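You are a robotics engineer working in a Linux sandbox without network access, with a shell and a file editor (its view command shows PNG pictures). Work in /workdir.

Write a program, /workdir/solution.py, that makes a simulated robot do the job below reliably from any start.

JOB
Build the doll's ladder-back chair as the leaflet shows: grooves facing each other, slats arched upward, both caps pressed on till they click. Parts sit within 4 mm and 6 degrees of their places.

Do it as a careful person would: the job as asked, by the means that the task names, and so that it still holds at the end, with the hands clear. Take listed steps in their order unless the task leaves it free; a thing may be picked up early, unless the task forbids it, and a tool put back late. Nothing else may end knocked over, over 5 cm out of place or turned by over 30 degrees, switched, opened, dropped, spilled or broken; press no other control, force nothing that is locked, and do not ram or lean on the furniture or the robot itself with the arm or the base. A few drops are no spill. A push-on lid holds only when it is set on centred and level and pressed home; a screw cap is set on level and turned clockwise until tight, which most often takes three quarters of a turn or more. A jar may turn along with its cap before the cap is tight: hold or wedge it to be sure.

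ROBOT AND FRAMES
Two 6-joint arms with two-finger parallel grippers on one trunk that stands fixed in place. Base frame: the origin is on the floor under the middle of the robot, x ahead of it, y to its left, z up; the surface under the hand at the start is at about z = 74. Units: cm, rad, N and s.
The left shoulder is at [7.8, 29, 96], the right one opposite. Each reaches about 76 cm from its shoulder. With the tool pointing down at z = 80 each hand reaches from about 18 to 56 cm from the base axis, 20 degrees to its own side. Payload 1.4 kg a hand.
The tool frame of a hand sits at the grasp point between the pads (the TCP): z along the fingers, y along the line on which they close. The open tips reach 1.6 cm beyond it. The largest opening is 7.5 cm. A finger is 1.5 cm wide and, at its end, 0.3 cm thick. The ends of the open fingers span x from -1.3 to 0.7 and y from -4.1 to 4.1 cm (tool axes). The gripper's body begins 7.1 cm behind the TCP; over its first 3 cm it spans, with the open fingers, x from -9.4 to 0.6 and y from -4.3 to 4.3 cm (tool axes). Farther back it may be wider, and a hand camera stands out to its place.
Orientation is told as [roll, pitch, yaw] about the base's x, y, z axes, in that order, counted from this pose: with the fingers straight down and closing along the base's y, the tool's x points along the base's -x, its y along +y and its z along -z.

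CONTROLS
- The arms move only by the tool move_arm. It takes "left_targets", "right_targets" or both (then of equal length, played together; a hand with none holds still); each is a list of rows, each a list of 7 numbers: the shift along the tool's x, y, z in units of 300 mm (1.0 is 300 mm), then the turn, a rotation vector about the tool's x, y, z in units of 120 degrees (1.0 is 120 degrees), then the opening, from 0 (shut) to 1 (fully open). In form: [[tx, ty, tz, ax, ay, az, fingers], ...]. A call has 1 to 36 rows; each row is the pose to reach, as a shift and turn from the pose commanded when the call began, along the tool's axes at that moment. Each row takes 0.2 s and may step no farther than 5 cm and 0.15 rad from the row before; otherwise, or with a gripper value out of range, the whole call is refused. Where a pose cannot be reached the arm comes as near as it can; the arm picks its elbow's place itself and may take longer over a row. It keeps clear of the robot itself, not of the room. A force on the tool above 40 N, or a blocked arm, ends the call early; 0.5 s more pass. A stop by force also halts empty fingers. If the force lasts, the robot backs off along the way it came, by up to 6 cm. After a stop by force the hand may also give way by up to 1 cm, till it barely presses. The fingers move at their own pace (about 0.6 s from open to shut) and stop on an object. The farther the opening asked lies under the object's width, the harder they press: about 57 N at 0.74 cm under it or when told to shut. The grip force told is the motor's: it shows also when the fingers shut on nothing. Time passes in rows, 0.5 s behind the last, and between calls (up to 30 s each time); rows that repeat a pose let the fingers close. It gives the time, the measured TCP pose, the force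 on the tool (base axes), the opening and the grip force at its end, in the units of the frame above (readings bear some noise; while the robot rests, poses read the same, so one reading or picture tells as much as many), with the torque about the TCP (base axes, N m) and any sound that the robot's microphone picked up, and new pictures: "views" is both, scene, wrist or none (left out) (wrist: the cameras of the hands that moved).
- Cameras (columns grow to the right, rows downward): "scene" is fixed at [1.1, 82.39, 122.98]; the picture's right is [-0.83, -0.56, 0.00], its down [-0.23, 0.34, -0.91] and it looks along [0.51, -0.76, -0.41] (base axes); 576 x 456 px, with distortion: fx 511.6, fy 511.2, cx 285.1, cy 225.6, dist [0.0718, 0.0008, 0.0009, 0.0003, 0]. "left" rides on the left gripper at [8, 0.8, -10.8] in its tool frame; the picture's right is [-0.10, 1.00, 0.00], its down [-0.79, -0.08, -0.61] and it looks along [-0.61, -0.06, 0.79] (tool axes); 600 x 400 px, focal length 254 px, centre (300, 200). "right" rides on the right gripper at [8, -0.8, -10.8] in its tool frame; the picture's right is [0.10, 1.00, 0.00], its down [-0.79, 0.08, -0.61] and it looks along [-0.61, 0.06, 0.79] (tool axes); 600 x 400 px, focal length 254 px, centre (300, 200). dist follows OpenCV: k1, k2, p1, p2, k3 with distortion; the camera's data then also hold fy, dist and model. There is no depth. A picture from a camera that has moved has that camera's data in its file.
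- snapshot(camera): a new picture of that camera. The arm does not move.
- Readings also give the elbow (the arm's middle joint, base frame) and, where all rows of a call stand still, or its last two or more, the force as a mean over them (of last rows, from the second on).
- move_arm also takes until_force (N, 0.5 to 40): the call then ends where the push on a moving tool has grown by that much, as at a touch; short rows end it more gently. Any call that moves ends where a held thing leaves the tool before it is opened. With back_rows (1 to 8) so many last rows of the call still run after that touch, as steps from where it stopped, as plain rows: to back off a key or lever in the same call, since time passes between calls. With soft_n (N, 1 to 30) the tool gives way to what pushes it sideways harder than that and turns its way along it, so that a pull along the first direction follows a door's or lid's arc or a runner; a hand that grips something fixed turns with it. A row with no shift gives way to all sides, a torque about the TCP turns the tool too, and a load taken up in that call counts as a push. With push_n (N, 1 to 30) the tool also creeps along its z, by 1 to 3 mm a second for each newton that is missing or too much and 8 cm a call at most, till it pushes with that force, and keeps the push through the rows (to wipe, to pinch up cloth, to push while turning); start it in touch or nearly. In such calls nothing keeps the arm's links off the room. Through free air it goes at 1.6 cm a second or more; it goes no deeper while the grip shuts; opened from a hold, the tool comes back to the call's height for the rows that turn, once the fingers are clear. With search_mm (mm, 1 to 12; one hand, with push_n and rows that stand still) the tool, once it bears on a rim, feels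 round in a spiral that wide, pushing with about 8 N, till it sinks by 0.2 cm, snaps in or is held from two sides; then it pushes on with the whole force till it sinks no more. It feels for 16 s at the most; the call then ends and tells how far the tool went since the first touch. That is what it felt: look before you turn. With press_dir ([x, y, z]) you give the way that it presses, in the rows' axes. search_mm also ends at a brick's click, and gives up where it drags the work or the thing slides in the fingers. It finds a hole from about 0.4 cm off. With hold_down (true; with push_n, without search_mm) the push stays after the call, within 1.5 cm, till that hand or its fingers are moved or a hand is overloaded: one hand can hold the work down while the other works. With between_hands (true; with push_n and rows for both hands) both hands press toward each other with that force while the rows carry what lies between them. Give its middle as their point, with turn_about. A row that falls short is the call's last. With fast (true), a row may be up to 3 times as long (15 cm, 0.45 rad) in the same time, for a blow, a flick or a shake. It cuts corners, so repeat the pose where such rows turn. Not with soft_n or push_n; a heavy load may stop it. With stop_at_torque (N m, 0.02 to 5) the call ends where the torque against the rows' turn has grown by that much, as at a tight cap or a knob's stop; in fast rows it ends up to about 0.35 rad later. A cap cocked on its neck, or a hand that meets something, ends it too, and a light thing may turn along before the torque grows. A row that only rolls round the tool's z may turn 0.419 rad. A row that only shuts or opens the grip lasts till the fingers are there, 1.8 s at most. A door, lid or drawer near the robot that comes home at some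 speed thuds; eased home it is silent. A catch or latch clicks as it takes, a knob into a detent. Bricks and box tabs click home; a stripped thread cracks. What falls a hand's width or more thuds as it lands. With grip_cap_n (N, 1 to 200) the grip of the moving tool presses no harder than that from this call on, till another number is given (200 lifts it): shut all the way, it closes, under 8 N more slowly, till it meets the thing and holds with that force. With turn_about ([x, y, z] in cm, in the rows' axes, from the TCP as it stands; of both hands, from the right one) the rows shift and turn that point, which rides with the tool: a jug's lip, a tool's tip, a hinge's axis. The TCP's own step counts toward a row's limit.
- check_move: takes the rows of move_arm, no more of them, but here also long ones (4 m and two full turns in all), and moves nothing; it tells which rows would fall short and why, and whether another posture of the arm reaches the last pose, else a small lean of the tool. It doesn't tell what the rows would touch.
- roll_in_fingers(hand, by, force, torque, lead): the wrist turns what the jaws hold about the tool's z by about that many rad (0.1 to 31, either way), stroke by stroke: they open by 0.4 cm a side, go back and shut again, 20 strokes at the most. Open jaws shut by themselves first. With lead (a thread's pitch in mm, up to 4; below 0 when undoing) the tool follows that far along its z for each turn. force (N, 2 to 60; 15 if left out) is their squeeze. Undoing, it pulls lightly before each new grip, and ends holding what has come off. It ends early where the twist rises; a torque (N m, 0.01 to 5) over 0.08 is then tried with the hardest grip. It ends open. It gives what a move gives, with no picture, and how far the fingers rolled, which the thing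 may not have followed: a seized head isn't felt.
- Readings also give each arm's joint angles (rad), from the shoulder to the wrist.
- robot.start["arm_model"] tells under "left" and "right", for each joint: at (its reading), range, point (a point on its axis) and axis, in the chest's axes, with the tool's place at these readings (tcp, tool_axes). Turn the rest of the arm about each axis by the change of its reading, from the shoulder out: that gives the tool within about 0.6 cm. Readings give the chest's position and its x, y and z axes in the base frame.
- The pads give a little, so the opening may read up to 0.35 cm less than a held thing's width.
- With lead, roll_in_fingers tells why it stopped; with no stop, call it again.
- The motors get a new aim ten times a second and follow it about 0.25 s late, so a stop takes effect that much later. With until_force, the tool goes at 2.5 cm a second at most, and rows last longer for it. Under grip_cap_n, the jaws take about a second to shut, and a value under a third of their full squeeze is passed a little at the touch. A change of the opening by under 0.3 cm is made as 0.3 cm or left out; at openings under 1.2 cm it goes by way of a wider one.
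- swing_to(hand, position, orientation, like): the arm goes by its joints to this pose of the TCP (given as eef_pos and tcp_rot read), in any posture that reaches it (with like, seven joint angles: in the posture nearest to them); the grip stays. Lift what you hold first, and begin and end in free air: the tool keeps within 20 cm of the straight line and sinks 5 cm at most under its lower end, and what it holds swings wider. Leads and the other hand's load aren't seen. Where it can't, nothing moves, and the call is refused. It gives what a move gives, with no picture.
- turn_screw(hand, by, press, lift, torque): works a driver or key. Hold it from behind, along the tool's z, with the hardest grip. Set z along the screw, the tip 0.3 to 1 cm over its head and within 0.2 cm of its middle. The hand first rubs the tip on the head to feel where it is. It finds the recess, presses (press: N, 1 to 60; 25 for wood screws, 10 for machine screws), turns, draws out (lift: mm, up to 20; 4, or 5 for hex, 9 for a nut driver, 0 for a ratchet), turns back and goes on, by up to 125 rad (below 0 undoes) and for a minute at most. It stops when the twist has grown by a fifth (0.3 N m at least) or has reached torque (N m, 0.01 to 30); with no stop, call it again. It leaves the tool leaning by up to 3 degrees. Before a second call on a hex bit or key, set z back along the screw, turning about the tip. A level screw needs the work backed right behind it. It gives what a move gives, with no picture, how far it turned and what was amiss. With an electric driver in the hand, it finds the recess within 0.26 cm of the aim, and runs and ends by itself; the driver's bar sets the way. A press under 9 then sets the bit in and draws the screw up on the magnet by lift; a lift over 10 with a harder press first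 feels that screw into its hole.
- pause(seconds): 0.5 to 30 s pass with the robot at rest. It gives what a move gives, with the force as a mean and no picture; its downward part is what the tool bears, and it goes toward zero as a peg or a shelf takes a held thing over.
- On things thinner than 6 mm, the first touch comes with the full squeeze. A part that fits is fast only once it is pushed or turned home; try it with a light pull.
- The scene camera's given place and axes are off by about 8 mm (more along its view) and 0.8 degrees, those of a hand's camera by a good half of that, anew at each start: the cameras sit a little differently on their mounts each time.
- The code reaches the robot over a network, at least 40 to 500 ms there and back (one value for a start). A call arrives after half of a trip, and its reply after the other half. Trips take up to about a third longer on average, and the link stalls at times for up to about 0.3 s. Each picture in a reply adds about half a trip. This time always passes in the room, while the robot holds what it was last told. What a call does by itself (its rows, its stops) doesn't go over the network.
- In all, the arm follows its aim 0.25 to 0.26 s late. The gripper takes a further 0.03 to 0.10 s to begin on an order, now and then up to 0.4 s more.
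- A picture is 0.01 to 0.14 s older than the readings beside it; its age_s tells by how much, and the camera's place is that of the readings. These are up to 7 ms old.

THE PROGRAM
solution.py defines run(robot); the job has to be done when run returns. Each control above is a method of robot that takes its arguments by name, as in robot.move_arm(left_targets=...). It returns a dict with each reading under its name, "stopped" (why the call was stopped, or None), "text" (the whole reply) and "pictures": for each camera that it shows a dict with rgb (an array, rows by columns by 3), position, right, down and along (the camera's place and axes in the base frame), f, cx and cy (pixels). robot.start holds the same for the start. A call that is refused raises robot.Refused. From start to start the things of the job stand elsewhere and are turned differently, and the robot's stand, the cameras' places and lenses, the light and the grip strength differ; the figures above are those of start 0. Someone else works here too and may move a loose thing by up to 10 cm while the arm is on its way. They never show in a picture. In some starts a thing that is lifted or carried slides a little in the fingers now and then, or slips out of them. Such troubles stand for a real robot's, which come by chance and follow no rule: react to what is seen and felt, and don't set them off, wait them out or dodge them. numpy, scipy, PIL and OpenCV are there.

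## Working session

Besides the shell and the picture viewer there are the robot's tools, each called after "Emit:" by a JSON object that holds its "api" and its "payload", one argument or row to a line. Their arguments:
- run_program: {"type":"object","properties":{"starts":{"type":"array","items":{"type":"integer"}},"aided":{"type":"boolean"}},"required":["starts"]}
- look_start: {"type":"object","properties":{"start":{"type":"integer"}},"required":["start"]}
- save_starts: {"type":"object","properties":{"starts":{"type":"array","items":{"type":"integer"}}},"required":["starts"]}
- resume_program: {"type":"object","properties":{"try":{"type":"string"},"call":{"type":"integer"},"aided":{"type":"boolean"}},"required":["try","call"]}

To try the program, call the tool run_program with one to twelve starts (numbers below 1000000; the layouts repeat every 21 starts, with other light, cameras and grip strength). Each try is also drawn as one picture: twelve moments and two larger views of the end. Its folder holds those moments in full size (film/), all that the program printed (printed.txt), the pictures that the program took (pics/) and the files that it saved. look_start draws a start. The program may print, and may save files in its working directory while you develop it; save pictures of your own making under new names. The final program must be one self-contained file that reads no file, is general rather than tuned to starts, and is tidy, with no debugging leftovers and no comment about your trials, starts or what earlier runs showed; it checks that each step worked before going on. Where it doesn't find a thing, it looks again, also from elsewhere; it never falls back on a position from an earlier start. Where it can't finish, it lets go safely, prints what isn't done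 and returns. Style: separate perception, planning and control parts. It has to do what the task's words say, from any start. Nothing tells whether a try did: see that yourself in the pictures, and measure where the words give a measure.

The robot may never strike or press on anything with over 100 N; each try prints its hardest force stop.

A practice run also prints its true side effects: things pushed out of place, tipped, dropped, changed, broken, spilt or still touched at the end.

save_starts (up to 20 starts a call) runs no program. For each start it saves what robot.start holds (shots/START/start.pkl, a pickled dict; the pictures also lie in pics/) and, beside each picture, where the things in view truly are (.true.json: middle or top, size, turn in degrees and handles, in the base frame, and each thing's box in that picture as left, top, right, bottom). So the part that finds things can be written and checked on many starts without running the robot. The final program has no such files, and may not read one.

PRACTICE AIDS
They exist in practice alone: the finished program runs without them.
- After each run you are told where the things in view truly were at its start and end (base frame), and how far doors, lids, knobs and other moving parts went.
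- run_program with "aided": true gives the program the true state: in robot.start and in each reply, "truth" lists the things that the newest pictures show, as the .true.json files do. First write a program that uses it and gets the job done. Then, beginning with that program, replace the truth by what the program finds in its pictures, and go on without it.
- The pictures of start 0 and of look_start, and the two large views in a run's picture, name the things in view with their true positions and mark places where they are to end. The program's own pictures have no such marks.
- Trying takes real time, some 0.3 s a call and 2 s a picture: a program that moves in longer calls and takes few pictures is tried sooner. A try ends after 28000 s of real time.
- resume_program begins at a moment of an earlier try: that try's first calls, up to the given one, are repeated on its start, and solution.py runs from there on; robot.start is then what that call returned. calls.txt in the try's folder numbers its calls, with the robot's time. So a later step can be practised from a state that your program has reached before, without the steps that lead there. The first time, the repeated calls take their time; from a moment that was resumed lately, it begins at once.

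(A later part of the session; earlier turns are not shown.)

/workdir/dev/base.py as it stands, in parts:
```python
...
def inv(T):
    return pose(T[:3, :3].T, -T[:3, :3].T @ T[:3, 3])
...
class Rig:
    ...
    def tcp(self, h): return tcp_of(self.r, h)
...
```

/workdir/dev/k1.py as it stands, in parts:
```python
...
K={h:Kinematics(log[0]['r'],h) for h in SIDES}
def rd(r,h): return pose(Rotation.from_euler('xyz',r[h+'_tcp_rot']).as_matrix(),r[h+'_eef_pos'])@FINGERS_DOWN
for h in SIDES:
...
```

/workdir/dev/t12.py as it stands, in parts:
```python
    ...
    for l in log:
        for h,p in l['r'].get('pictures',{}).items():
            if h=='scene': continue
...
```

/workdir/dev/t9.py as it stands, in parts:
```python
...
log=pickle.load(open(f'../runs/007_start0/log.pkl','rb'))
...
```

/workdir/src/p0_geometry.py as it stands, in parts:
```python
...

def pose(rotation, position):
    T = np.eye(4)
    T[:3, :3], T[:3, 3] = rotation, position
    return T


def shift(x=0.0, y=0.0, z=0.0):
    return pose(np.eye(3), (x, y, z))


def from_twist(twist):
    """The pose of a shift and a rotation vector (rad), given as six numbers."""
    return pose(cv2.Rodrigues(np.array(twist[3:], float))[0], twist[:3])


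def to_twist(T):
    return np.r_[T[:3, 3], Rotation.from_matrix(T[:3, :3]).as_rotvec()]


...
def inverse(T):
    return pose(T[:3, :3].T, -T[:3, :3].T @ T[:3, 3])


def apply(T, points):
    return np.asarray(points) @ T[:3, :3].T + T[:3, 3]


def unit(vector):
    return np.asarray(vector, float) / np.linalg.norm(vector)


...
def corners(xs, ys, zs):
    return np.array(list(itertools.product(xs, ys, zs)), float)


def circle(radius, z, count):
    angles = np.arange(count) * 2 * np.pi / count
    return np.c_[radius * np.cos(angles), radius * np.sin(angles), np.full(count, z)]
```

View /workdir/tmp/a.png

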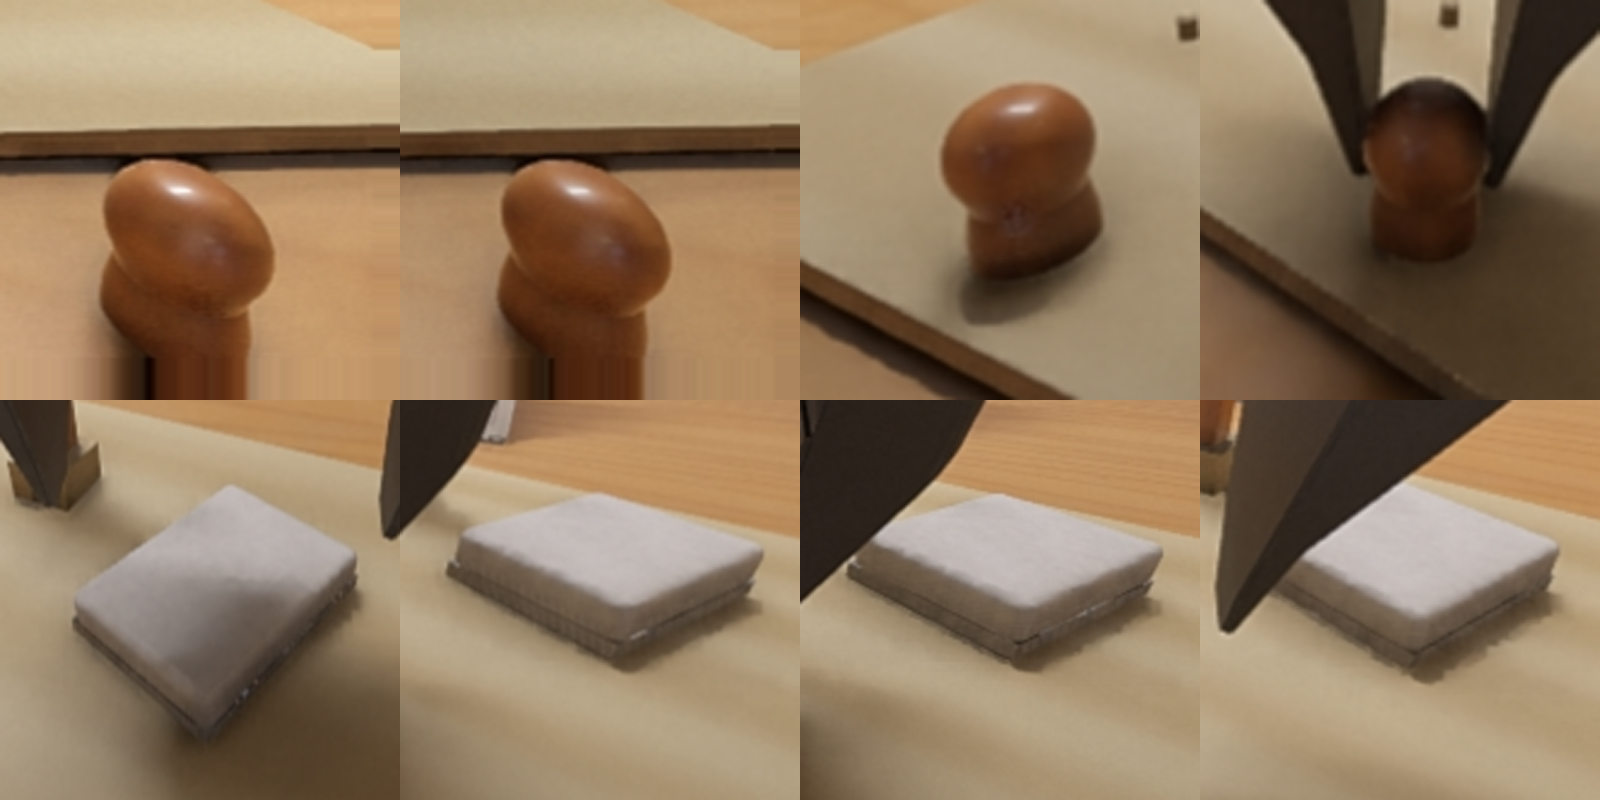

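```bash
cd /workdir/src && cat > p1_models.py <<'E'


# =============================================================================
# Models
# =============================================================================
# A part's origin is the middle of its underside. The chair's back is at +y,
# a post's groove faces its +x, and a slat's length lies along its x.

SEAT_Z = 8.5
SOCKET_X, SOCKET_Y = 4.17, 3.49
RECESS_X, RECESS_Y, RECESS_Z = 3.85, (-3.57, 2.15), 7.94
TENON, POST_TOP, PIN_TOP = 1.8, 14.87, 15.7
SLAT_END, SLAT_HEIGHT = 3.64, 3.6
BOARD_TOP = 0.8


class Shape:
    """Convex solids, which hide and block, and the edges that a camera sees."""

    def __init__(self, spacing=0.15):
        self.spacing, self.solids, self.lines = spacing, [], []

    def solid(self, points):
        self.solids.append(np.array(points, float))

    def line(self, *points):
        self.lines += zip(points, points[1:])

    def ring(self, xs, ys, z):
        self.line(*[(xs[i], ys[j], z) for i, j in ((0, 0), (1, 0), (1, 1), (0, 1), (0, 0))])

    def uprights(self, xs, ys, zs):
        for x, y in itertools.product(xs, ys):
            self.line((x, y, zs[0]), (x, y, zs[1]))

    def box(self, xs, ys, zs, rings=(0, 1)):
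        self.solid(corners(xs, ys, zs))
        self.uprights(xs, ys, zs)
        for end in rings:
            self.ring(xs, ys, zs[end])

    @cached_property
    def vertices(self):
        return np.vstack(self.solids)

    @cached_property
    def centre(self):
        return (self.vertices.min(0) + self.vertices.max(0)) / 2

    @cached_property
    def radius(self):
        return np.linalg.norm(self.vertices - self.centre, axis=1).max()

    @cached_property
    def faces(self):
        """The planes of all solids, and the index at which each solid's begin."""
        planes = [np.unique(ConvexHull(solid).equations.round(5), axis=0) for solid in self.solids]
        return np.vstack(planes), np.cumsum([0] + [len(p) for p in planes[:-1]])

    @cached_property
    def skin(self):
        """Points spread over the surface, for distance checks."""
        lines = [(solid[a], solid[b]) for solid in self.solids for face in ConvexHull(solid).simplices
                 for a, b in itertools.combinations(face, 2)]
        points = np.vstack([self.vertices, sample_lines(lines, 0.7)[0]])
        return points[np.unique(np.floor(points / (4 * self.spacing)), axis=0, return_index=True)[1]]

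    @cached_property
    def edges(self):
        return sample_lines(self.lines, self.spacing)

    def outline(self, eye):
        """Points on the edges, the step to the next point, and each point's edge."""
        return self.edges

    def distance(self, points):
        planes, starts = self.faces
        return np.maximum.reduceat(points @ planes[:, :3].T + planes[:, 3], starts, axis=1).min(1)

    def hides(self, eye, points, grow):
        """Which of the points are hidden from the eye, with the solids grown a little."""
        planes, starts = self.faces
        rate = (points - eye) @ planes[:, :3].T + 1e-12
        hit = (grow - planes[:, :3] @ eye - planes[:, 3]) / rate
        enter = np.maximum.reduceat(np.where(rate < 0, hit, -np.inf), starts, axis=1)
        leave = np.minimum.reduceat(np.where(rate > 0, hit, np.inf), starts, axis=1)
        return ((enter < leave) & (enter > 0) & (enter < 1)).any(1)


def sample_lines(lines, spacing):
    lines = np.array(lines, float)
    spans = lines[:, 1] - lines[:, 0]
    counts = np.maximum(1, np.round(np.linalg.norm(spans, axis=1) / spacing)).astype(int)
    edge = np.repeat(np.arange(len(lines)), counts)
    along = np.concatenate([(np.arange(count) + 0.5) / count for count in counts])
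    return lines[edge, 0] + along[:, None] * spans[edge], (spans / counts[:, None])[edge], edge


class CapShape(Shape):
    """A flattened ball on a collar; its outline depends on where it is seen from."""

    def __init__(self, wide=0.95, high=0.8, middle=1.62, collar=0.87, neck=0.95):
        super().__init__(0.1)
        self.scale, self.middle = np.array([wide, wide, high]), middle * Z
        self.collar, self.neck = collar, neck
        self.solid(np.vstack([circle(collar, z, 12) for z in (0, neck)]))
        ball = np.vstack([circle(np.cos(a), np.sin(a), 8) for a in np.radians([-70, -35, 0, 35, 70])])
        self.solid(ball * self.scale + self.middle)

    def outline(self, eye):
        toward = (eye - self.middle) / self.scale
        reach = np.linalg.norm(toward)
        across = unit(np.cross(toward, Z) + 1e-9 * X)
        rim = circle(np.sqrt(max(1 - reach ** -2, 0.0)), 1 / reach, 40)
        ball = rim @ np.array([across, np.cross(unit(toward), across), unit(toward)]) * self.scale + self.middle
        lines = [pair for loop in (ball, circle(self.collar, 0, 40)) for pair in zip(loop, np.roll(loop, 1, 0))]
        lines += [(foot, foot + self.neck * Z) for foot in (across * self.collar, -across * self.collar)]
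        points, steps, edge = sample_lines(lines, self.spacing)
        return points, steps, np.where(edge < 80, edge // 5, edge)


def frame_shape():
    shape = Shape()
    wide, deep, under = 5.0, 4.37, 7.26
    shape.ring((-wide, wide), (-deep, deep), SEAT_Z)
    for z in (SEAT_Z, RECESS_Z):
        shape.ring((-RECESS_X, RECESS_X), RECESS_Y, z)
    shape.line((-wide, 2.62, under), (-wide, -deep, under), (wide, -deep, under), (wide, 2.62, under))
    shape.line((-3.41, deep, under), (3.41, deep, under))
    shape.solid(corners((-wide, wide), (-deep, deep), (under, RECESS_Z)))
    for m, inner in zip((-1, 1), RECESS_Y):
        shape.solid(corners((-wide, wide), (inner, m * deep), (under, SEAT_Z)))
        shape.solid(corners((m * RECESS_X, m * wide), (-deep, deep), (under, SEAT_Z)))
        shape.ring((m * SOCKET_X - 0.53, m * SOCKET_X + 0.53), (SOCKET_Y - 0.53, SOCKET_Y + 0.53), SEAT_Z)
        shape.uprights([m * wide], (-deep, deep), (under, SEAT_Z))
        shape.box((m * 3.41, m * wide), (2.62, deep), (0, under), rings=[0])
        shape.box((m * 3.81, m * 4.9), (-4.31, -3.12), (0, under), rings=[0])
        shape.solid(corners((m * 4.09, m * 4.51), (-3.12, 2.62), (2.64, 3.29)))
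        for x, z in itertools.product((m * 4.09, m * 4.51), (2.64, 3.29)):
            shape.line((x, -3.12, z), (x, 2.62, z))
    for x, ys, zs in ((4.09, (-0.33, 0.1), (2.77, 3.17)), (3.81, (-3.92, -3.45), (4.05, 4.7))):
        shape.solid(corners((-x, x), ys, zs))
        for y, z in itertools.product(ys, zs):
            shape.line((-x, y, z), (x, y, z))
    return shape


def post_shape(half=0.74, tenon=0.49, slot=0.26, floor=0.31, foot=3.87, TENON=TENON, POST_TOP=POST_TOP):
    shape = Shape()
    square = (-half, half)
    shape.box((-tenon, tenon), (-tenon, tenon), (0, TENON), rings=[0])
    shape.ring(square, square, TENON)
    shape.uprights(square, square, (TENON, POST_TOP))
    shape.line((-half, half, POST_TOP), (-half, -half, POST_TOP))
    shape.line((half, slot, foot), (half, -slot, foot))
    shape.solid(corners((-half, floor), square, (TENON, POST_TOP)))
    shape.solid(corners(square, square, (TENON, foot)))
    shape.solid(np.vstack([circle(0.25, z, 8) for z in (POST_TOP, PIN_TOP)]))
    for m in (-1, 1):
        shape.line(*[(x, m * y, POST_TOP) for x, y in ((-half, half), (half, half), (half, slot), (floor, slot))])
        shape.line((half, m * slot, foot), (half, m * slot, POST_TOP))
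        shape.solid(corners(square, (m * slot, m * half), (TENON, POST_TOP)))
    return shape


def slat_shape(outer=3.84, inner=3.43, thick=0.2, low=0.9, high=2.08, rise0=1.17, rise1=1.27):
    shape = Shape()
    faces = (-thick, thick)
    for m in (-1, 1):
        shape.solid(corners((m * inner, m * outer), faces, (0, SLAT_HEIGHT)))
        shape.uprights([m * outer], faces, (0, SLAT_HEIGHT))
        for z, band in ((0, low), (SLAT_HEIGHT, high)):
            shape.ring((m * inner, m * outer), faces, z)
            shape.uprights([m * inner], faces, (z, band))
    xs = np.linspace(-inner, inner, 13)
    arch = 0.5 + 0.5 * np.cos(np.pi * xs / inner)
    curves = [np.c_[xs, np.full(13, y), z + rise * arch] for y in faces for z, rise in ((low, rise0), (high, rise1))]
    for curve in curves:
        shape.line(*curve)
    for k in range(12):
        shape.solid(np.vstack([curve[k:k + 2] + [-0.03 * X, 0.03 * X] for curve in curves]))
    return shape


def pad_shape(long=3.8, wide=2.8, plate=0.45, top=1.7, cl=3.6, cw=2.6):
    shape = Shape()
    shape.box((-long, long), (-wide, wide), (0, plate))
    shape.box((-cl, cl), (-cw, cw), (plate, top), rings=[1])
    return shape


def board_shape(holder, racks):
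    shape = Shape(0.3)
    shape.solid(corners((-12, 12), (-12.5, 12.5), (0, BOARD_TOP)))
    shape.ring((-12, 12), (-12.5, 12.5), BOARD_TOP)
    for (x, y), long, wide, top in [(holder, 1.27, 1.27, 2.58)] + [(rack, 4.39, 0.73, 1.58) for rack in racks]:
        shape.box((x - long, x + long), (y - wide, y + wide), (BOARD_TOP, top))
    return shape


FINGER_FRONT = [(0.5, 0.23, 1.5), (0.35, 0.87, -1.0), (0.65, 2.25, -5.15), (0.55, 2.5, -6.0)]
FINGER_BACK = [(-0.3, 0, 1.5), (-2.85, 0, -1.4), (-4.85, 0, -4.4)]
def finger_shape(m, front=FINGER_FRONT, back=FINGER_BACK):
    """The finger on the side m of the tool's y, with its pad at y = 0."""
    shape = Shape()
    front, back = np.array(front) * (1, m, 1), np.array(back) * (1, m, 1)
    shape.line(*front)
    shape.line(*back)
    shape.solid(np.vstack([front[:2], front[:2] * (1, 0, 1), back[:2], back[:2] + 0.3 * m * Y]))
    shape.solid(np.vstack([front[1:], front[1:] * (1, 0, 1), back[1:], back[1:] + 0.5 * m * Y,
                           corners((-7.0, 0.5), (0, 2.5 * m), [-7.1])]))
    return shape


def palm_shape(camera):
    """The gripper's body with the wrist, the camera and its stalk."""
    shape = Shape(0.3)
    shape.solid(corners((-9.4, 0.6), (-4.3, 4.3), (-10.2, -7.0)))
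    shape.solid(corners((-7.0, 0.7), (-3.5, 3.5), (-7.0, -6.0)))
    shape.solid(np.vstack([circle(4.0, z, 8) for z in (-21, -10)]) - 4.4 * X)
    lens = apply(camera, corners((-1.2, 1.2), (-1.2, 1.2), (-2.2, 0.6)))
    shape.solid(lens)
    shape.solid(np.vstack([corners(*[(c - 0.6, c + 0.6) for c in end]) for end in ((-1.5, 0, -13), lens.mean(0))]))
    return shape
E
cat > p2_perception.py <<'E'


# =============================================================================
# Perception
# =============================================================================

def spread(x=0.0, y=0.0, z=0.0, roll=0.0, pitch=0.0, yaw=0.0):
    """Standard deviations of a pose."""
    return np.r_[x, y, z, np.radians([roll, pitch, yaw])] + 1e-4


def loose(distance, angle):
    return spread(distance, distance, distance, angle, angle, angle)


def flat(distance, angle):
    return spread(distance, distance, yaw=angle)


def read_pose(reply, side):
    rotation = Rotation.from_euler('xyz', reply[side + '_tcp_rot']).as_matrix()
    return pose(rotation, reply[side + '_eef_pos']) @ FINGERS_DOWN


class Node:
    """A pose that rides on another node's, perhaps with a shape."""

    def __init__(self, kind, parent=None, T=np.eye(4), shape=None):
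        self.kind, self.parent, self.T, self.shape = kind, parent, T, shape
        self.slot = None        # its six rows in the scene's covariance
        self.known = False      # whether its pose is believed at present
        self.match = 0.0        # the share of its outline that the last look confirmed

    @property
    def world(self):
        return self.T if self.parent is None else self.parent.world @ self.T

    @property
    def position(self):
        return self.world[:3, 3]

    @property
    def centre(self):
        return apply(self.world, self.shape.centre)

    @property
    def lineage(self):
        return [self] + (self.parent.lineage if self.parent else [])

    def seen_from(self, other):
        return inverse(other.world) @ self.world


class Hand:
    """A gripper: its pose as read, a steady and a drifting error on that, and its camera."""

    def __init__(self, start, side):
        picture = start['pictures'][side]
        axes = np.array([picture['right'], picture['down'], picture['along']]).T
        self.read = Node('reading', None, read_pose(start, side))
        self.bias = Node('bias', self.read)
        self.tcp = Node('tool', self.bias)
        mount = from_twist(to_twist(inverse(self.read.T) @ pose(axes, picture['position'])))
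        self.camera = Node('camera', self.tcp, mount)
        self.fingers = [Node('finger', self.tcp, shape=finger_shape(m)) for m in (-1, 1)]
        self.palm = Node('palm', self.tcp, shape=palm_shape(mount))
        self.open_to(start[side + '_width'])

    def open_to(self, width):
        self.width = width
        for m, finger in zip((-1, 1), self.fingers):
            finger.T = shift(y=m * width / 2)


class View:
    """One picture of a hand's camera."""

    DIRECTIONS = 12

    def __init__(self, picture, camera):
        self.image = np.asarray(picture['rgb'], np.float32)
        self.camera, self.focal = camera, picture['f']
        self.middle = np.array([picture['cx'], picture['cy']]) - 0.5
        self.size = np.array(self.image.shape[1::-1])

    def project(self, points):
        """Pixels of the points, and which of them lie in the picture."""
        local = apply(inverse(self.camera.world), points)
        pixels = local[..., :2] / np.maximum(local[..., 2:], 0.1) * self.focal + self.middle
        return pixels, (local[..., 2] > 2) & ((pixels > 3) & (pixels < self.size - 4)).all(-1)

    def index(self, pixels):
        whole = np.clip(pixels + 0.5, 0, self.size - 1).astype(int)
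        return whole[..., 1], whole[..., 0]

    @cached_property
    def tints(self):
        """Maps in which the wooden parts, the boards and the pad stand out, whatever the light."""
        red, green, blue = np.log(cv2.GaussianBlur(self.image, (0, 0), 1.0) + 4).transpose(2, 0, 1)
        return {'wood': (red - green) / 0.2, 'board': (green - red) / 0.12, 'pad': (blue - green) / 0.18}

    @cached_property
    def edge_distance(self):
        """For each direction, how far each pixel is from an edge that runs that way."""
        image = cv2.GaussianBlur(np.log(self.image + 25), (0, 0), 0.8)
        slopes = [cv2.Sobel(image, -1, *order) / 8 for order in ((1, 0), (0, 1))]
        channel = (slopes[0] ** 2 + slopes[1] ** 2).argmax(2)[..., None]
        gx, gy = [np.take_along_axis(slope, channel, 2)[..., 0] for slope in slopes]
        edges = cv2.Canny((gx * 1e4).astype(np.int16), (gy * 1e4).astype(np.int16), 170, 340, L2gradient=True) > 0
        angle = np.arctan2(gy, gx)
        masks = [edges & (np.abs(np.sin(angle - k * np.pi / self.DIRECTIONS)) < 0.33) for k in range(self.DIRECTIONS)]
        return np.array([cv2.distanceTransform((~mask).astype(np.uint8), cv2.DIST_L2, 3) for mask in masks])

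    def edges_across(self, pixels, normals, reach):
        """Offsets and strengths of the edges met along each normal."""
        steps = np.arange(-reach - 1, reach + 1.01, 0.5)
        profile = 0
        for aside in (-0.8, 0, 0.8):
            starts = pixels + aside * normals[:, ::-1] * (1, -1)
            grid = (starts[:, None] + steps[:, None] * normals[:, None]).astype(np.float32)
            profile = profile + cv2.remap(self.image, grid, None, cv2.INTER_CUBIC, borderMode=cv2.BORDER_REPLICATE) / 3
        slope = np.linalg.norm(profile[:, 2:] - profile[:, :-2], axis=2)
        before, here, after = slope[:, :-2], slope[:, 1:-1], slope[:, 2:]
        offsets = steps[2:-2] + 0.25 * np.clip((after - before) / np.maximum(2 * here - before - after, 1e-6), -1, 1)
        contrast = (here / (np.linalg.norm(profile[:, 2:-2], axis=2) + 30)) ** 2
        return offsets, np.where((here > before) & (here >= after), contrast / (contrast + 0.08 ** 2), 0)


class Trace:
    """The visible part of a thing's outline, where it is expected in a view."""

    def __init__(self, view, thing, blockers):
        self.view, self.thing = view, thing
        world, eye = thing.world, view.camera.position
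        local, steps, edge = thing.shape.outline(apply(inverse(world), eye))
        points = apply(world, local)
        pixels, shown = view.project(points)
        along = view.project(apply(world, local + steps))[0] - pixels
        length = np.linalg.norm(along, axis=1)
        keep = np.flatnonzero(shown & (length > 0.05))
        keep = keep[~hidden(eye, points[keep], blockers)]
        self.points, self.pixels, self.edge = points[keep], pixels[keep], edge[keep]
        self.normals = along[keep, ::-1] * (-1, 1) / length[keep, None]
        self.weights = np.minimum(length[keep] / 2, 1)
        angles = np.arctan2(self.normals[:, 1], self.normals[:, 0])
        self.directions = np.round(angles / np.pi * View.DIRECTIONS).astype(int) % View.DIRECTIONS

    def jacobian(self, toward, size):
        """How far the pixels move along `toward` for a change in each pose of the scene."""
        camera = self.view.camera.world
        local = apply(inverse(camera), self.points)
        toward = np.broadcast_to(toward, self.pixels.shape)
        pull = np.c_[toward, -(toward * local[:, :2]).sum(1) / local[:, 2]] * self.view.focal / local[:, 2:]
        pull = pull @ camera[:3, :3].T
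        J = np.zeros((len(pull), size))
        for sign, nodes in ((1, self.thing.lineage), (-1, self.view.camera.lineage)):
            for node in nodes:
                if node.slot is not None:
                    W = node.world
                    J[:, node.slot] += sign * np.c_[pull @ W[:3, :3], np.cross(self.points - W[:3, 3], pull) @ W[:3, :3]]
        return J

    def confirmed(self):
        """How much of the outline has an edge of the picture on it."""
        if not len(self.pixels):
            return 0.0
        offsets, strengths = self.view.edges_across(self.pixels, self.normals, 2)
        return nearest_edges(offsets, strengths, 0.0, 0.7)[1] @ self.weights


def hidden(eye, points, blockers):
    result = np.zeros(len(points), bool)
    rays = points - eye
    rays /= np.linalg.norm(rays, axis=1, keepdims=True)
    for node in blockers:
        near = np.linalg.norm(np.cross(rays, node.centre - eye), axis=1) < node.shape.radius + 0.3
        near = np.flatnonzero(near & ~result)
        if len(near):
            to_local = inverse(node.world)
            grow = 0.15 if node.kind in ('finger', 'palm') else -0.02
            result[near] = node.shape.hides(apply(to_local, eye), apply(to_local, points[near]), grow)
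    return result


def nearest_edges(offsets, strengths, expected, blur):
    """The offset of the edge near each expected one, and how sure it is that there is one."""
    votes = strengths * np.exp(-0.5 * ((offsets - np.reshape(expected, (-1, 1))) / blur) ** 2)
    total = votes.sum(1)
    return (votes * offsets).sum(1) / (total + 1e-9), total / (total + 0.15)


class Tracker:
    """A Kalman filter over the poses of hands, cameras and things, fed by edges in pictures."""

    DRIFT = loose(0.45, 1.0)
    GOOD_MATCH = 0.4
    ENOUGH_OUTLINE = 12.0

    def __init__(self, start):
        self.nodes, self.things = [], []
        self.covariance = np.zeros((0, 0))
        self.random = np.random.default_rng(0)
        self.hands = {side: Hand(start, side) for side in SIDES}
        self.views = {side: View(start['pictures'][side], self.hands[side].camera) for side in SIDES}
        for hand in self.hands.values():
            self.add(hand.bias, loose(0.4, 2.5))
            self.add(hand.tcp, self.DRIFT)
            self.add(hand.camera, loose(0.35, 0.5))

    def add(self, node, doubt):
        node.slot = slice(6 * len(self.nodes), 6 * len(self.nodes) + 6)
        self.nodes.append(node)
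        self.covariance = np.pad(self.covariance, (0, 6))
        self.loosen(node, doubt)
        return node

    def put(self, node, parent, T, doubt, frame=None):
        """Gives a node a new pose and forgets what was known of the old one."""
        node.parent, node.T, node.known = parent, T, True
        self.covariance[node.slot, :] = self.covariance[:, node.slot] = 0
        self.loosen(node, doubt, frame)

    def loosen(self, node, doubt, frame=None):
        """Allows that a node has moved, along and about the axes of `frame` (its own if none)."""
        F = np.eye(4) if frame is None else inverse(node.world) @ frame
        A = np.kron(np.eye(2), F[:3, :3])
        A[:3, 3:] = np.cross(F[:3, 3], F[:3, :3].T).T
        self.covariance[node.slot, node.slot] += A * doubt ** 2 @ A.T

    def save(self):
        return self.covariance.copy(), [(node.parent, node.T, node.known) for node in self.nodes]

    def restore(self, saved):
        self.covariance = saved[0].copy()
        for node, state in zip(self.nodes, saved[1]):
            node.parent, node.T, node.known = state

    def follow(self, reply, moved):
        """Takes in new readings; the pictures of hands that moved no longer hold."""
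        for side in moved:
            hand, now = self.hands[side], read_pose(reply, side)
            distance, angle = gap(hand.read.T, now)
            kept = np.exp(-(0.2 + distance + angle / 3) / 40)
            hand.read.T, hand.tcp.T = now, from_twist(kept * to_twist(hand.tcp.T))
            self.covariance[hand.tcp.slot, :] *= kept
            self.covariance[:, hand.tcp.slot] *= kept
            self.loosen(hand.tcp, self.DRIFT * np.sqrt(1 - kept ** 2))
            hand.open_to(reply[side + '_width'])
            self.views.pop(side, None)
        for side in SIDES:
            if side in (reply.get('pictures') or {}):
                self.views[side] = View(reply['pictures'][side], self.hands[side].camera)

    def blockers(self):
        grippers = [node for hand in self.hands.values() for node in hand.fingers + [hand.palm]]
        return grippers + [thing for thing in self.things if thing.known]

    def traces(self, views, things, blockers=None):
        blockers = self.blockers() if blockers is None else blockers
        traces = [Trace(view, thing, blockers) for view in views for thing in things]
        return [trace for trace in traces if len(trace.points)]

    def match(self, views, thing):
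        """The share of a thing's outline that the views confirm; None if too little of it shows."""
        traces = self.traces(views, [thing])
        length = sum(trace.weights.sum() for trace in traces)
        return sum(trace.confirmed() for trace in traces) / length if length > self.ENOUGH_OUTLINE else None

    def _root(self):
        values, vectors = np.linalg.eigh(self.covariance)
        return vectors * np.sqrt(np.maximum(values, 0))

    def _nudge(self, change):
        for node in self.nodes:
            node.T = node.T @ from_twist(change[node.slot])

    def _search(self, traces, root):
        """Tries many likely changes and returns the one that lays the outlines best on edges."""
        weights = np.concatenate([trace.weights for trace in traces])
        chosen = np.sort(self.random.choice(len(weights), 260, p=weights / weights.sum()))
        moves = np.stack([np.vstack([t.jacobian(axis, len(root)) for t in traces])[chosen] @ root for axis in np.eye(2)], 1)
        _, sizes, modes = np.linalg.svd(moves.reshape(-1, len(root)) / np.sqrt(len(chosen)), full_matrices=False)
        modes, sizes = modes[sizes > 0.6], sizes[sizes > 0.6]
        if not len(sizes):
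            return np.zeros(len(root))
        moves = (moves @ modes.T).reshape(-1, len(sizes)).T
        pixels = np.vstack([trace.pixels for trace in traces])[chosen]
        directions = np.concatenate([trace.directions for trace in traces])[chosen]
        views = list(dict.fromkeys(trace.view for trace in traces))
        which = np.concatenate([np.full(len(t.points), views.index(t.view)) for t in traces])[chosen]
        maps = np.array([view.edge_distance for view in views])
        trials = self.random.normal(size=(3000, len(sizes))) * self.random.uniform(0.3, 1.3, (3000, 1))
        for blur in np.geomspace(np.clip(sizes[0] / 2, 1.5, 6), 1.2, 8 if sizes[0] > 3 else 4):
            rows, columns = views[0].index(pixels + (trials @ moves).reshape(len(trials), -1, 2))
            scores = (1 / (1 + (maps[which, directions, rows, columns] / blur) ** 2)).mean(1)
            best = trials[np.argsort(0.003 * (trials ** 2).sum(1) - scores)[:80]]
            scatter = self.random.normal(size=(12 * len(best), len(sizes))) / np.hypot(2 * sizes / blur, 2)
            trials = np.vstack([best, np.repeat(best, 12, 0) + scatter])
        return best[0] @ modes

    def fit(self, views, things, blockers=None):
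        """Updates all poses from the outlines of these things in these views."""
        traces, root = self.traces(views, things, blockers), self._root()
        if sum(trace.weights.sum() for trace in traces) < self.ENOUGH_OUTLINE:
            return
        change = self._search(traces, root)
        self._nudge(root @ change)
        information = prior = np.eye(len(root))
        for blur in (1.6, 1.0, 0.7):
            traces = self.traces(views, things, blockers)
            if not traces:
                break
            J = np.vstack([trace.jacobian(trace.normals, len(root)) for trace in traces]) @ root
            found = [t.view.edges_across(t.pixels, t.normals, np.ceil(3 * blur)) for t in traces]
            offsets, strengths = (np.vstack(part) for part in zip(*found))
            # Errors along one edge are alike, so a long edge counts for less than its length.
            weights = np.concatenate([t.weights / (1 + np.bincount(t.edge, t.weights)[t.edge] / 15) for t in traces])
            step = np.zeros(len(root))
            for _ in range(6):
                misses, sure = nearest_edges(offsets, strengths, J @ step, blur)
                weighted = J.T * (weights * sure / (1.3 * blur) ** 2)
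                information = prior + weighted @ J
                step = np.linalg.solve(information, weighted @ misses - change)
            change += step
            self._nudge(root @ step)
        self.covariance = root @ np.linalg.solve(information, root.T)

    def track(self, things):
        """Fits the things in the current views and returns those that are not where they should be."""
        views, before = list(self.views.values()), self.save()
        things, astray = list(things), []
        while things:
            self.fit(views, things)
            for thing in things:
                thing.match = self.match(views, thing)
            poor = [thing for thing in things if thing.match is not None and thing.match < self.GOOD_MATCH]
            if not poor:
                break
            self.restore(before)
            astray += poor
            things = [thing for thing in things if thing not in poor]
        return astray

    def calibrate(self):
        """Finds how each camera sits on its hand, from the fingers in its picture."""
        for side, view in self.views.items():
            self.fit([view], self.hands[side].fingers, blockers=[])
E
cat > ../dev/lib.py <<'E'
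import pickle, glob, json, time, sys, os
for f in sorted(glob.glob('/workdir/src/p*.py')): exec(compile(open(f).read(),f,'exec'))
np.set_printoptions(precision=2,suppress=True,linewidth=200)
def overlay(sc,view,things=None,s=2,crop=None,blockers=None,label=''):
    im=cv2.resize(view.image[...,::-1].clip(0,255).astype(np.uint8),None,fx=s,fy=s,interpolation=cv2.INTER_CUBIC)
    for t in sc.traces([view],[t for t in sc.things if t.known] if things is None else things,blockers):
        for u in (t.pixels+.5)*s-.5: im[int(round(u[1])),int(round(u[0]))]=(0,255,0)
    if crop is not None:
        u=(view.project(np.asarray(crop[0],float))[0]*s); r=int(crop[1]*s)
        im=cv2.getRectSubPix(im,(2*r+1,2*r+1),(float(int(np.clip(u[0],r,im.shape[1]-r-1))),float(int(np.clip(u[1],r,im.shape[0]-r-1)))))
    im=np.ascontiguousarray(im[::-1,::-1])
    if label: cv2.putText(im,label,(3,14),0,.5,(255,255,0),1)
    return im
def sheet(path,ims,cols):
    ims=list(ims); h=max(i.shape[0] for i in ims); w=max(i.shape[1] for i in ims)
    ims=[cv2.copyMakeBorder(i,0,h-i.shape[0],0,w-i.shape[1],0) for i in ims]
    while len(ims)%cols: ims.append(ims[0]*0)
    cv2.imwrite(path,np.vstack([np.hstack(ims[i:i+cols]) for i in range(0,len(ims),cols)]))
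def tw(T):
    t=to_twist(T); t[3:]=np.degrees(t[3:]); return t
E
cat > ../dev/c1.py <<'E'
from lib import *
D={h:[] for h in SIDES}; ims=[]
for s in range(21):
    st=pickle.load(open(f'../shots/{s}/start.pkl','rb')); sc=Tracker(st); M={h:sc.hands[h].camera.T for h in SIDES}
    sc.calibrate()
    for h in SIDES:
        tr=sc.traces([sc.views[h]],sc.hands[h].fingers,[])
        D[h].append(np.r_[sc.hands[h].camera.T[:3,3]-M[h][:3,3],tw(inverse(M[h])@sc.hands[h].camera.T)[3:],sum(t.confirmed() for t in tr)/sum(t.weights.sum() for t in tr),st[h+'_width']])
        if s<2: ims.append(overlay(sc,sc.views[h],sc.hands[h].fingers,blockers=[])[:560,150:1050])
for h in SIDES: print(np.mean(D[h],0),np.std(D[h],0),np.min(D[h],0))
sheet('../tmp/a.png',ims,2)
E
cd ../dev && time python c1.py
```

```text
[-0.1   0.05 -0.02 -0.03 -0.24 -0.06  0.81  7.5 ] [0.36 0.25 0.34 0.29 0.17 0.24 0.02 0.01] [-0.97 -0.36 -0.59 -0.68 -0.5  -0.57  0.76  7.49]
[-0.12 -0.06 -0.08 -0.04  0.23  0.07  0.8   7.5 ] [0.28 0.23 0.53 0.21 0.18 0.27 0.01 0.01] [-0.61 -0.39 -0.98 -0.47 -0.09 -0.42  0.77  7.49]
real	0m6.950s
user	0m12.556s
sys	0m0.620s
```

View /workdir/tmp/a.png

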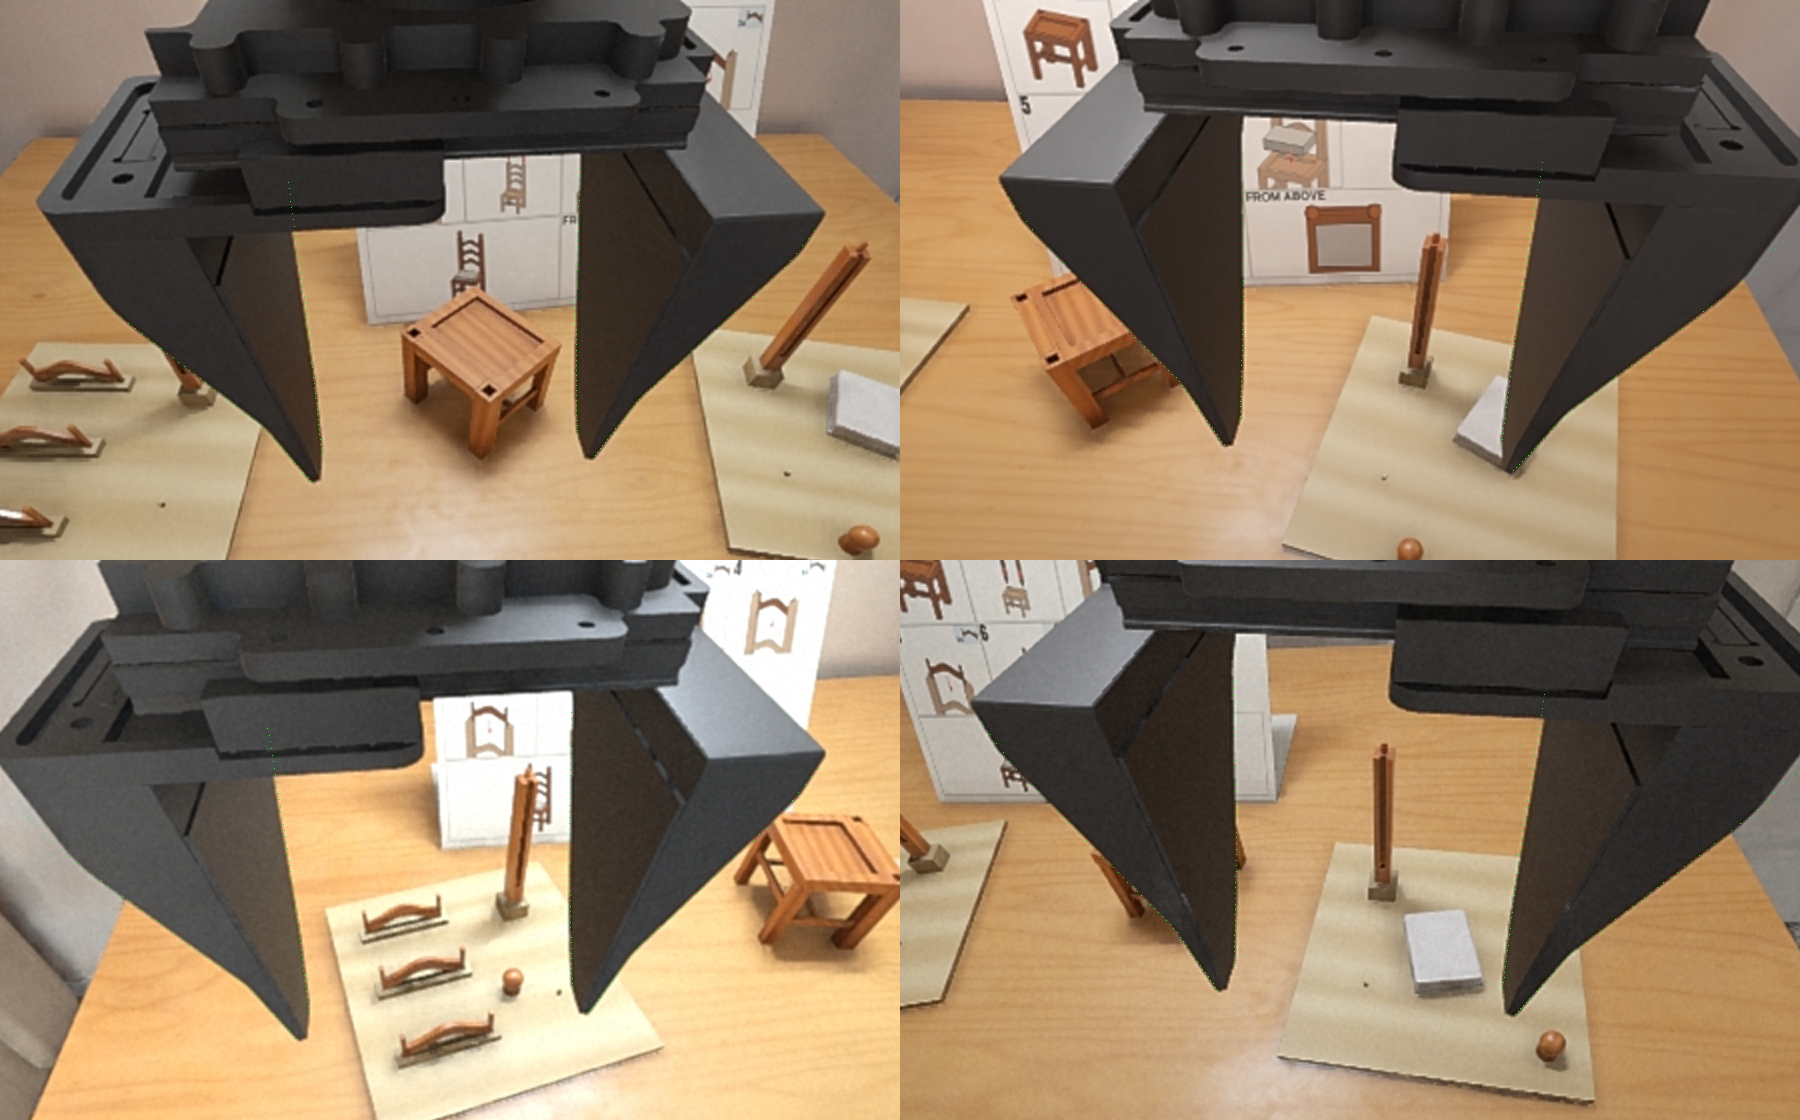

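```bash
cd /workdir/dev && cat > ba.py <<'E'
from lib import *
def bundle(items,setshape,th,sig,iters=3):
    """items: (tracker, things, blockers); the tracker's saved state is the prior"""
    th=np.array(th,float); th0=th.copy(); pri=[it[0].save() for it in items]
    for k in range(iters):
        H=np.diag(np.ones(len(th))/np.square(sig)); g=-H@(th-th0); rs=[]
        variants=[setshape(th)]+[setshape(th+1e-5*e) for e in np.eye(len(th))]
        for (sc,things,bl),p in zip(items,pri):
            sc.restore(p); variants[0](sc); V=list(sc.views.values()); sc.fit(V,things,bl)
            x=np.concatenate([to_twist(inverse(s[1])@n.T) for s,n in zip(p[1],sc.nodes)])
            tr=sc.traces(V,things,bl); N=np.vstack([t.normals for t in tr]); U=np.vstack([t.pixels for t in tr])
            Jn=np.vstack([t.jacobian(t.normals,len(x)) for t in tr])
            o,s=(np.vstack(a) for a in zip(*[t.view.edges_across(t.pixels,t.normals,5) for t in tr]))
            r,w=nearest_edges(o,s,0.,1.5 if k<iters-2 else .8); rs.append(np.sqrt((w*r*r).sum()/w.sum()))
            w=w*np.concatenate([t.weights/(1+np.bincount(t.edge,t.weights)[t.edge]/15) for t in tr])
            Jt=np.zeros((len(r),len(th)))
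            from scipy.spatial import cKDTree
            for j,v in enumerate(variants[1:]):
                v(sc); U2=np.vstack([t.pixels for t in sc.traces(V,things,[])]); d,i=cKDTree(U2).query(U)
                Jt[:,j]=np.where(d<.01,((U2[i]-U)*N).sum(1)/1e-5,0)
            variants[0](sc)
            A=np.linalg.inv(np.linalg.inv(p[0])+(Jn.T*w)@Jn); B=(Jt.T*w)@Jn; y=r+Jn@x
            H+=(Jt.T*w)@Jt-B@A@B.T; g+=(Jt.T*w)@y-B@A@((Jn.T*w)@y)
        th=th+np.linalg.solve(H,g); print(k,np.mean(rs).round(3),th.round(2).tolist())
    print('sd',np.sqrt(np.diag(np.linalg.inv(H))))
    return th
E
sed -i 's/self.add(hand.camera, loose(0.35, 0.5))/self.add(hand.camera, loose(0.35, 0.3))/' ../src/p2_perception.py
cat > c2.py <<'E'
from ba import *
items=[]
for s in range(21):
    st=pickle.load(open(f'../shots/{s}/start.pkl','rb'))
    for h in SIDES:
        sc=Tracker(st); sc.views={h:sc.views[h]}; items.append((sc,sc.hands[h].fingers,[]))
def setshape(t):
    F=t[:15].reshape(-1,3); B=np.c_[t[15::2],np.zeros(4),t[16::2]]
    S=[finger_shape(m,F,B) for m in (-1,1)]
    for m,s in zip((-1,1),S): s.line(F[0]*(1,m,1),F[0]*(1,0,1))
    def f(sc):
        for h in sc.hands.values():
            for n,s in zip(h.fingers,S): n.shape=s
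    return f
th=[0.65,0.23,1.6, .55,.55,.3, 0.5,0.87,-0.9, 0.8,2.25,-5.05, 0.7,2.5,-5.9,  .6,1.6,-0.3,1.5,-2.7,-1.3,-3.9,-3.1]
bundle(items,setshape,th,np.array([.03,.1,.02]+[.15]*12+[.03,.02]+[.15]*6),4)
D=np.array([tw(inverse(Hand(pickle.load(open('../shots/0/start.pkl','rb')),h).camera.T)@sc.hands[h].camera.T) for sc,_,_ in items for h in sc.views])
print(D[::2].mean(0),D[1::2].mean(0),D.std(0))
E
export OMP_NUM_THREADS=1 OPENBLAS_NUM_THREADS=1; time python c2.py
```

```text
0 0.499 [0.62, 0.24, 1.59, 0.67, 0.46, 0.19, 0.66, 0.71, -1.08, 1.0, 2.03, -5.17, 1.16, 2.02, -6.1, 0.6, 1.6, -0.49, 1.57, -2.62, -1.15, -3.87, -3.12]
1 0.39 [0.62, 0.24, 1.59, 0.71, 0.41, 0.27, 0.71, 0.67, -1.16, 1.0, 2.02, -5.16, 1.3, 1.82, -5.79, 0.6, 1.6, -0.55, 1.58, -2.61, -1.12, -3.85, -3.13]
2 0.239 [0.62, 0.25, 1.58, 0.72, 0.41, 0.29, 0.73, 0.67, -1.19, 0.97, 2.04, -5.1, 1.17, 1.93, -5.49, 0.6, 1.6, -0.57, 1.59, -2.59, -1.11, -3.84, -3.14]
3 0.217 [0.62, 0.26, 1.59, 0.72, 0.41, 0.3, 0.74, 0.66, -1.2, 0.94, 2.03, -5.0, 1.16, 1.94, -5.53, 0.6, 1.6, -0.57, 1.58, -2.59, -1.11, -3.83, -3.14]
sd [0.03 0.01 0.02 0.04 0.04 0.15 0.04 0.02 0.05 0.05 0.03 0.06 0.07 0.05 0.13 0.03 0.02 0.03 0.03 0.08 0.11 0.08 0.13]
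[ 0.   -0.12  0.11 -0.02 -0.17  0.19] [-0.04  0.01  0.11 -0.01 -0.07 -0.01] [0.27 0.29 0.49 0.2  0.17 0.27]
real	0m22.313s
user	0m20.218s
sys	0m1.970s
```

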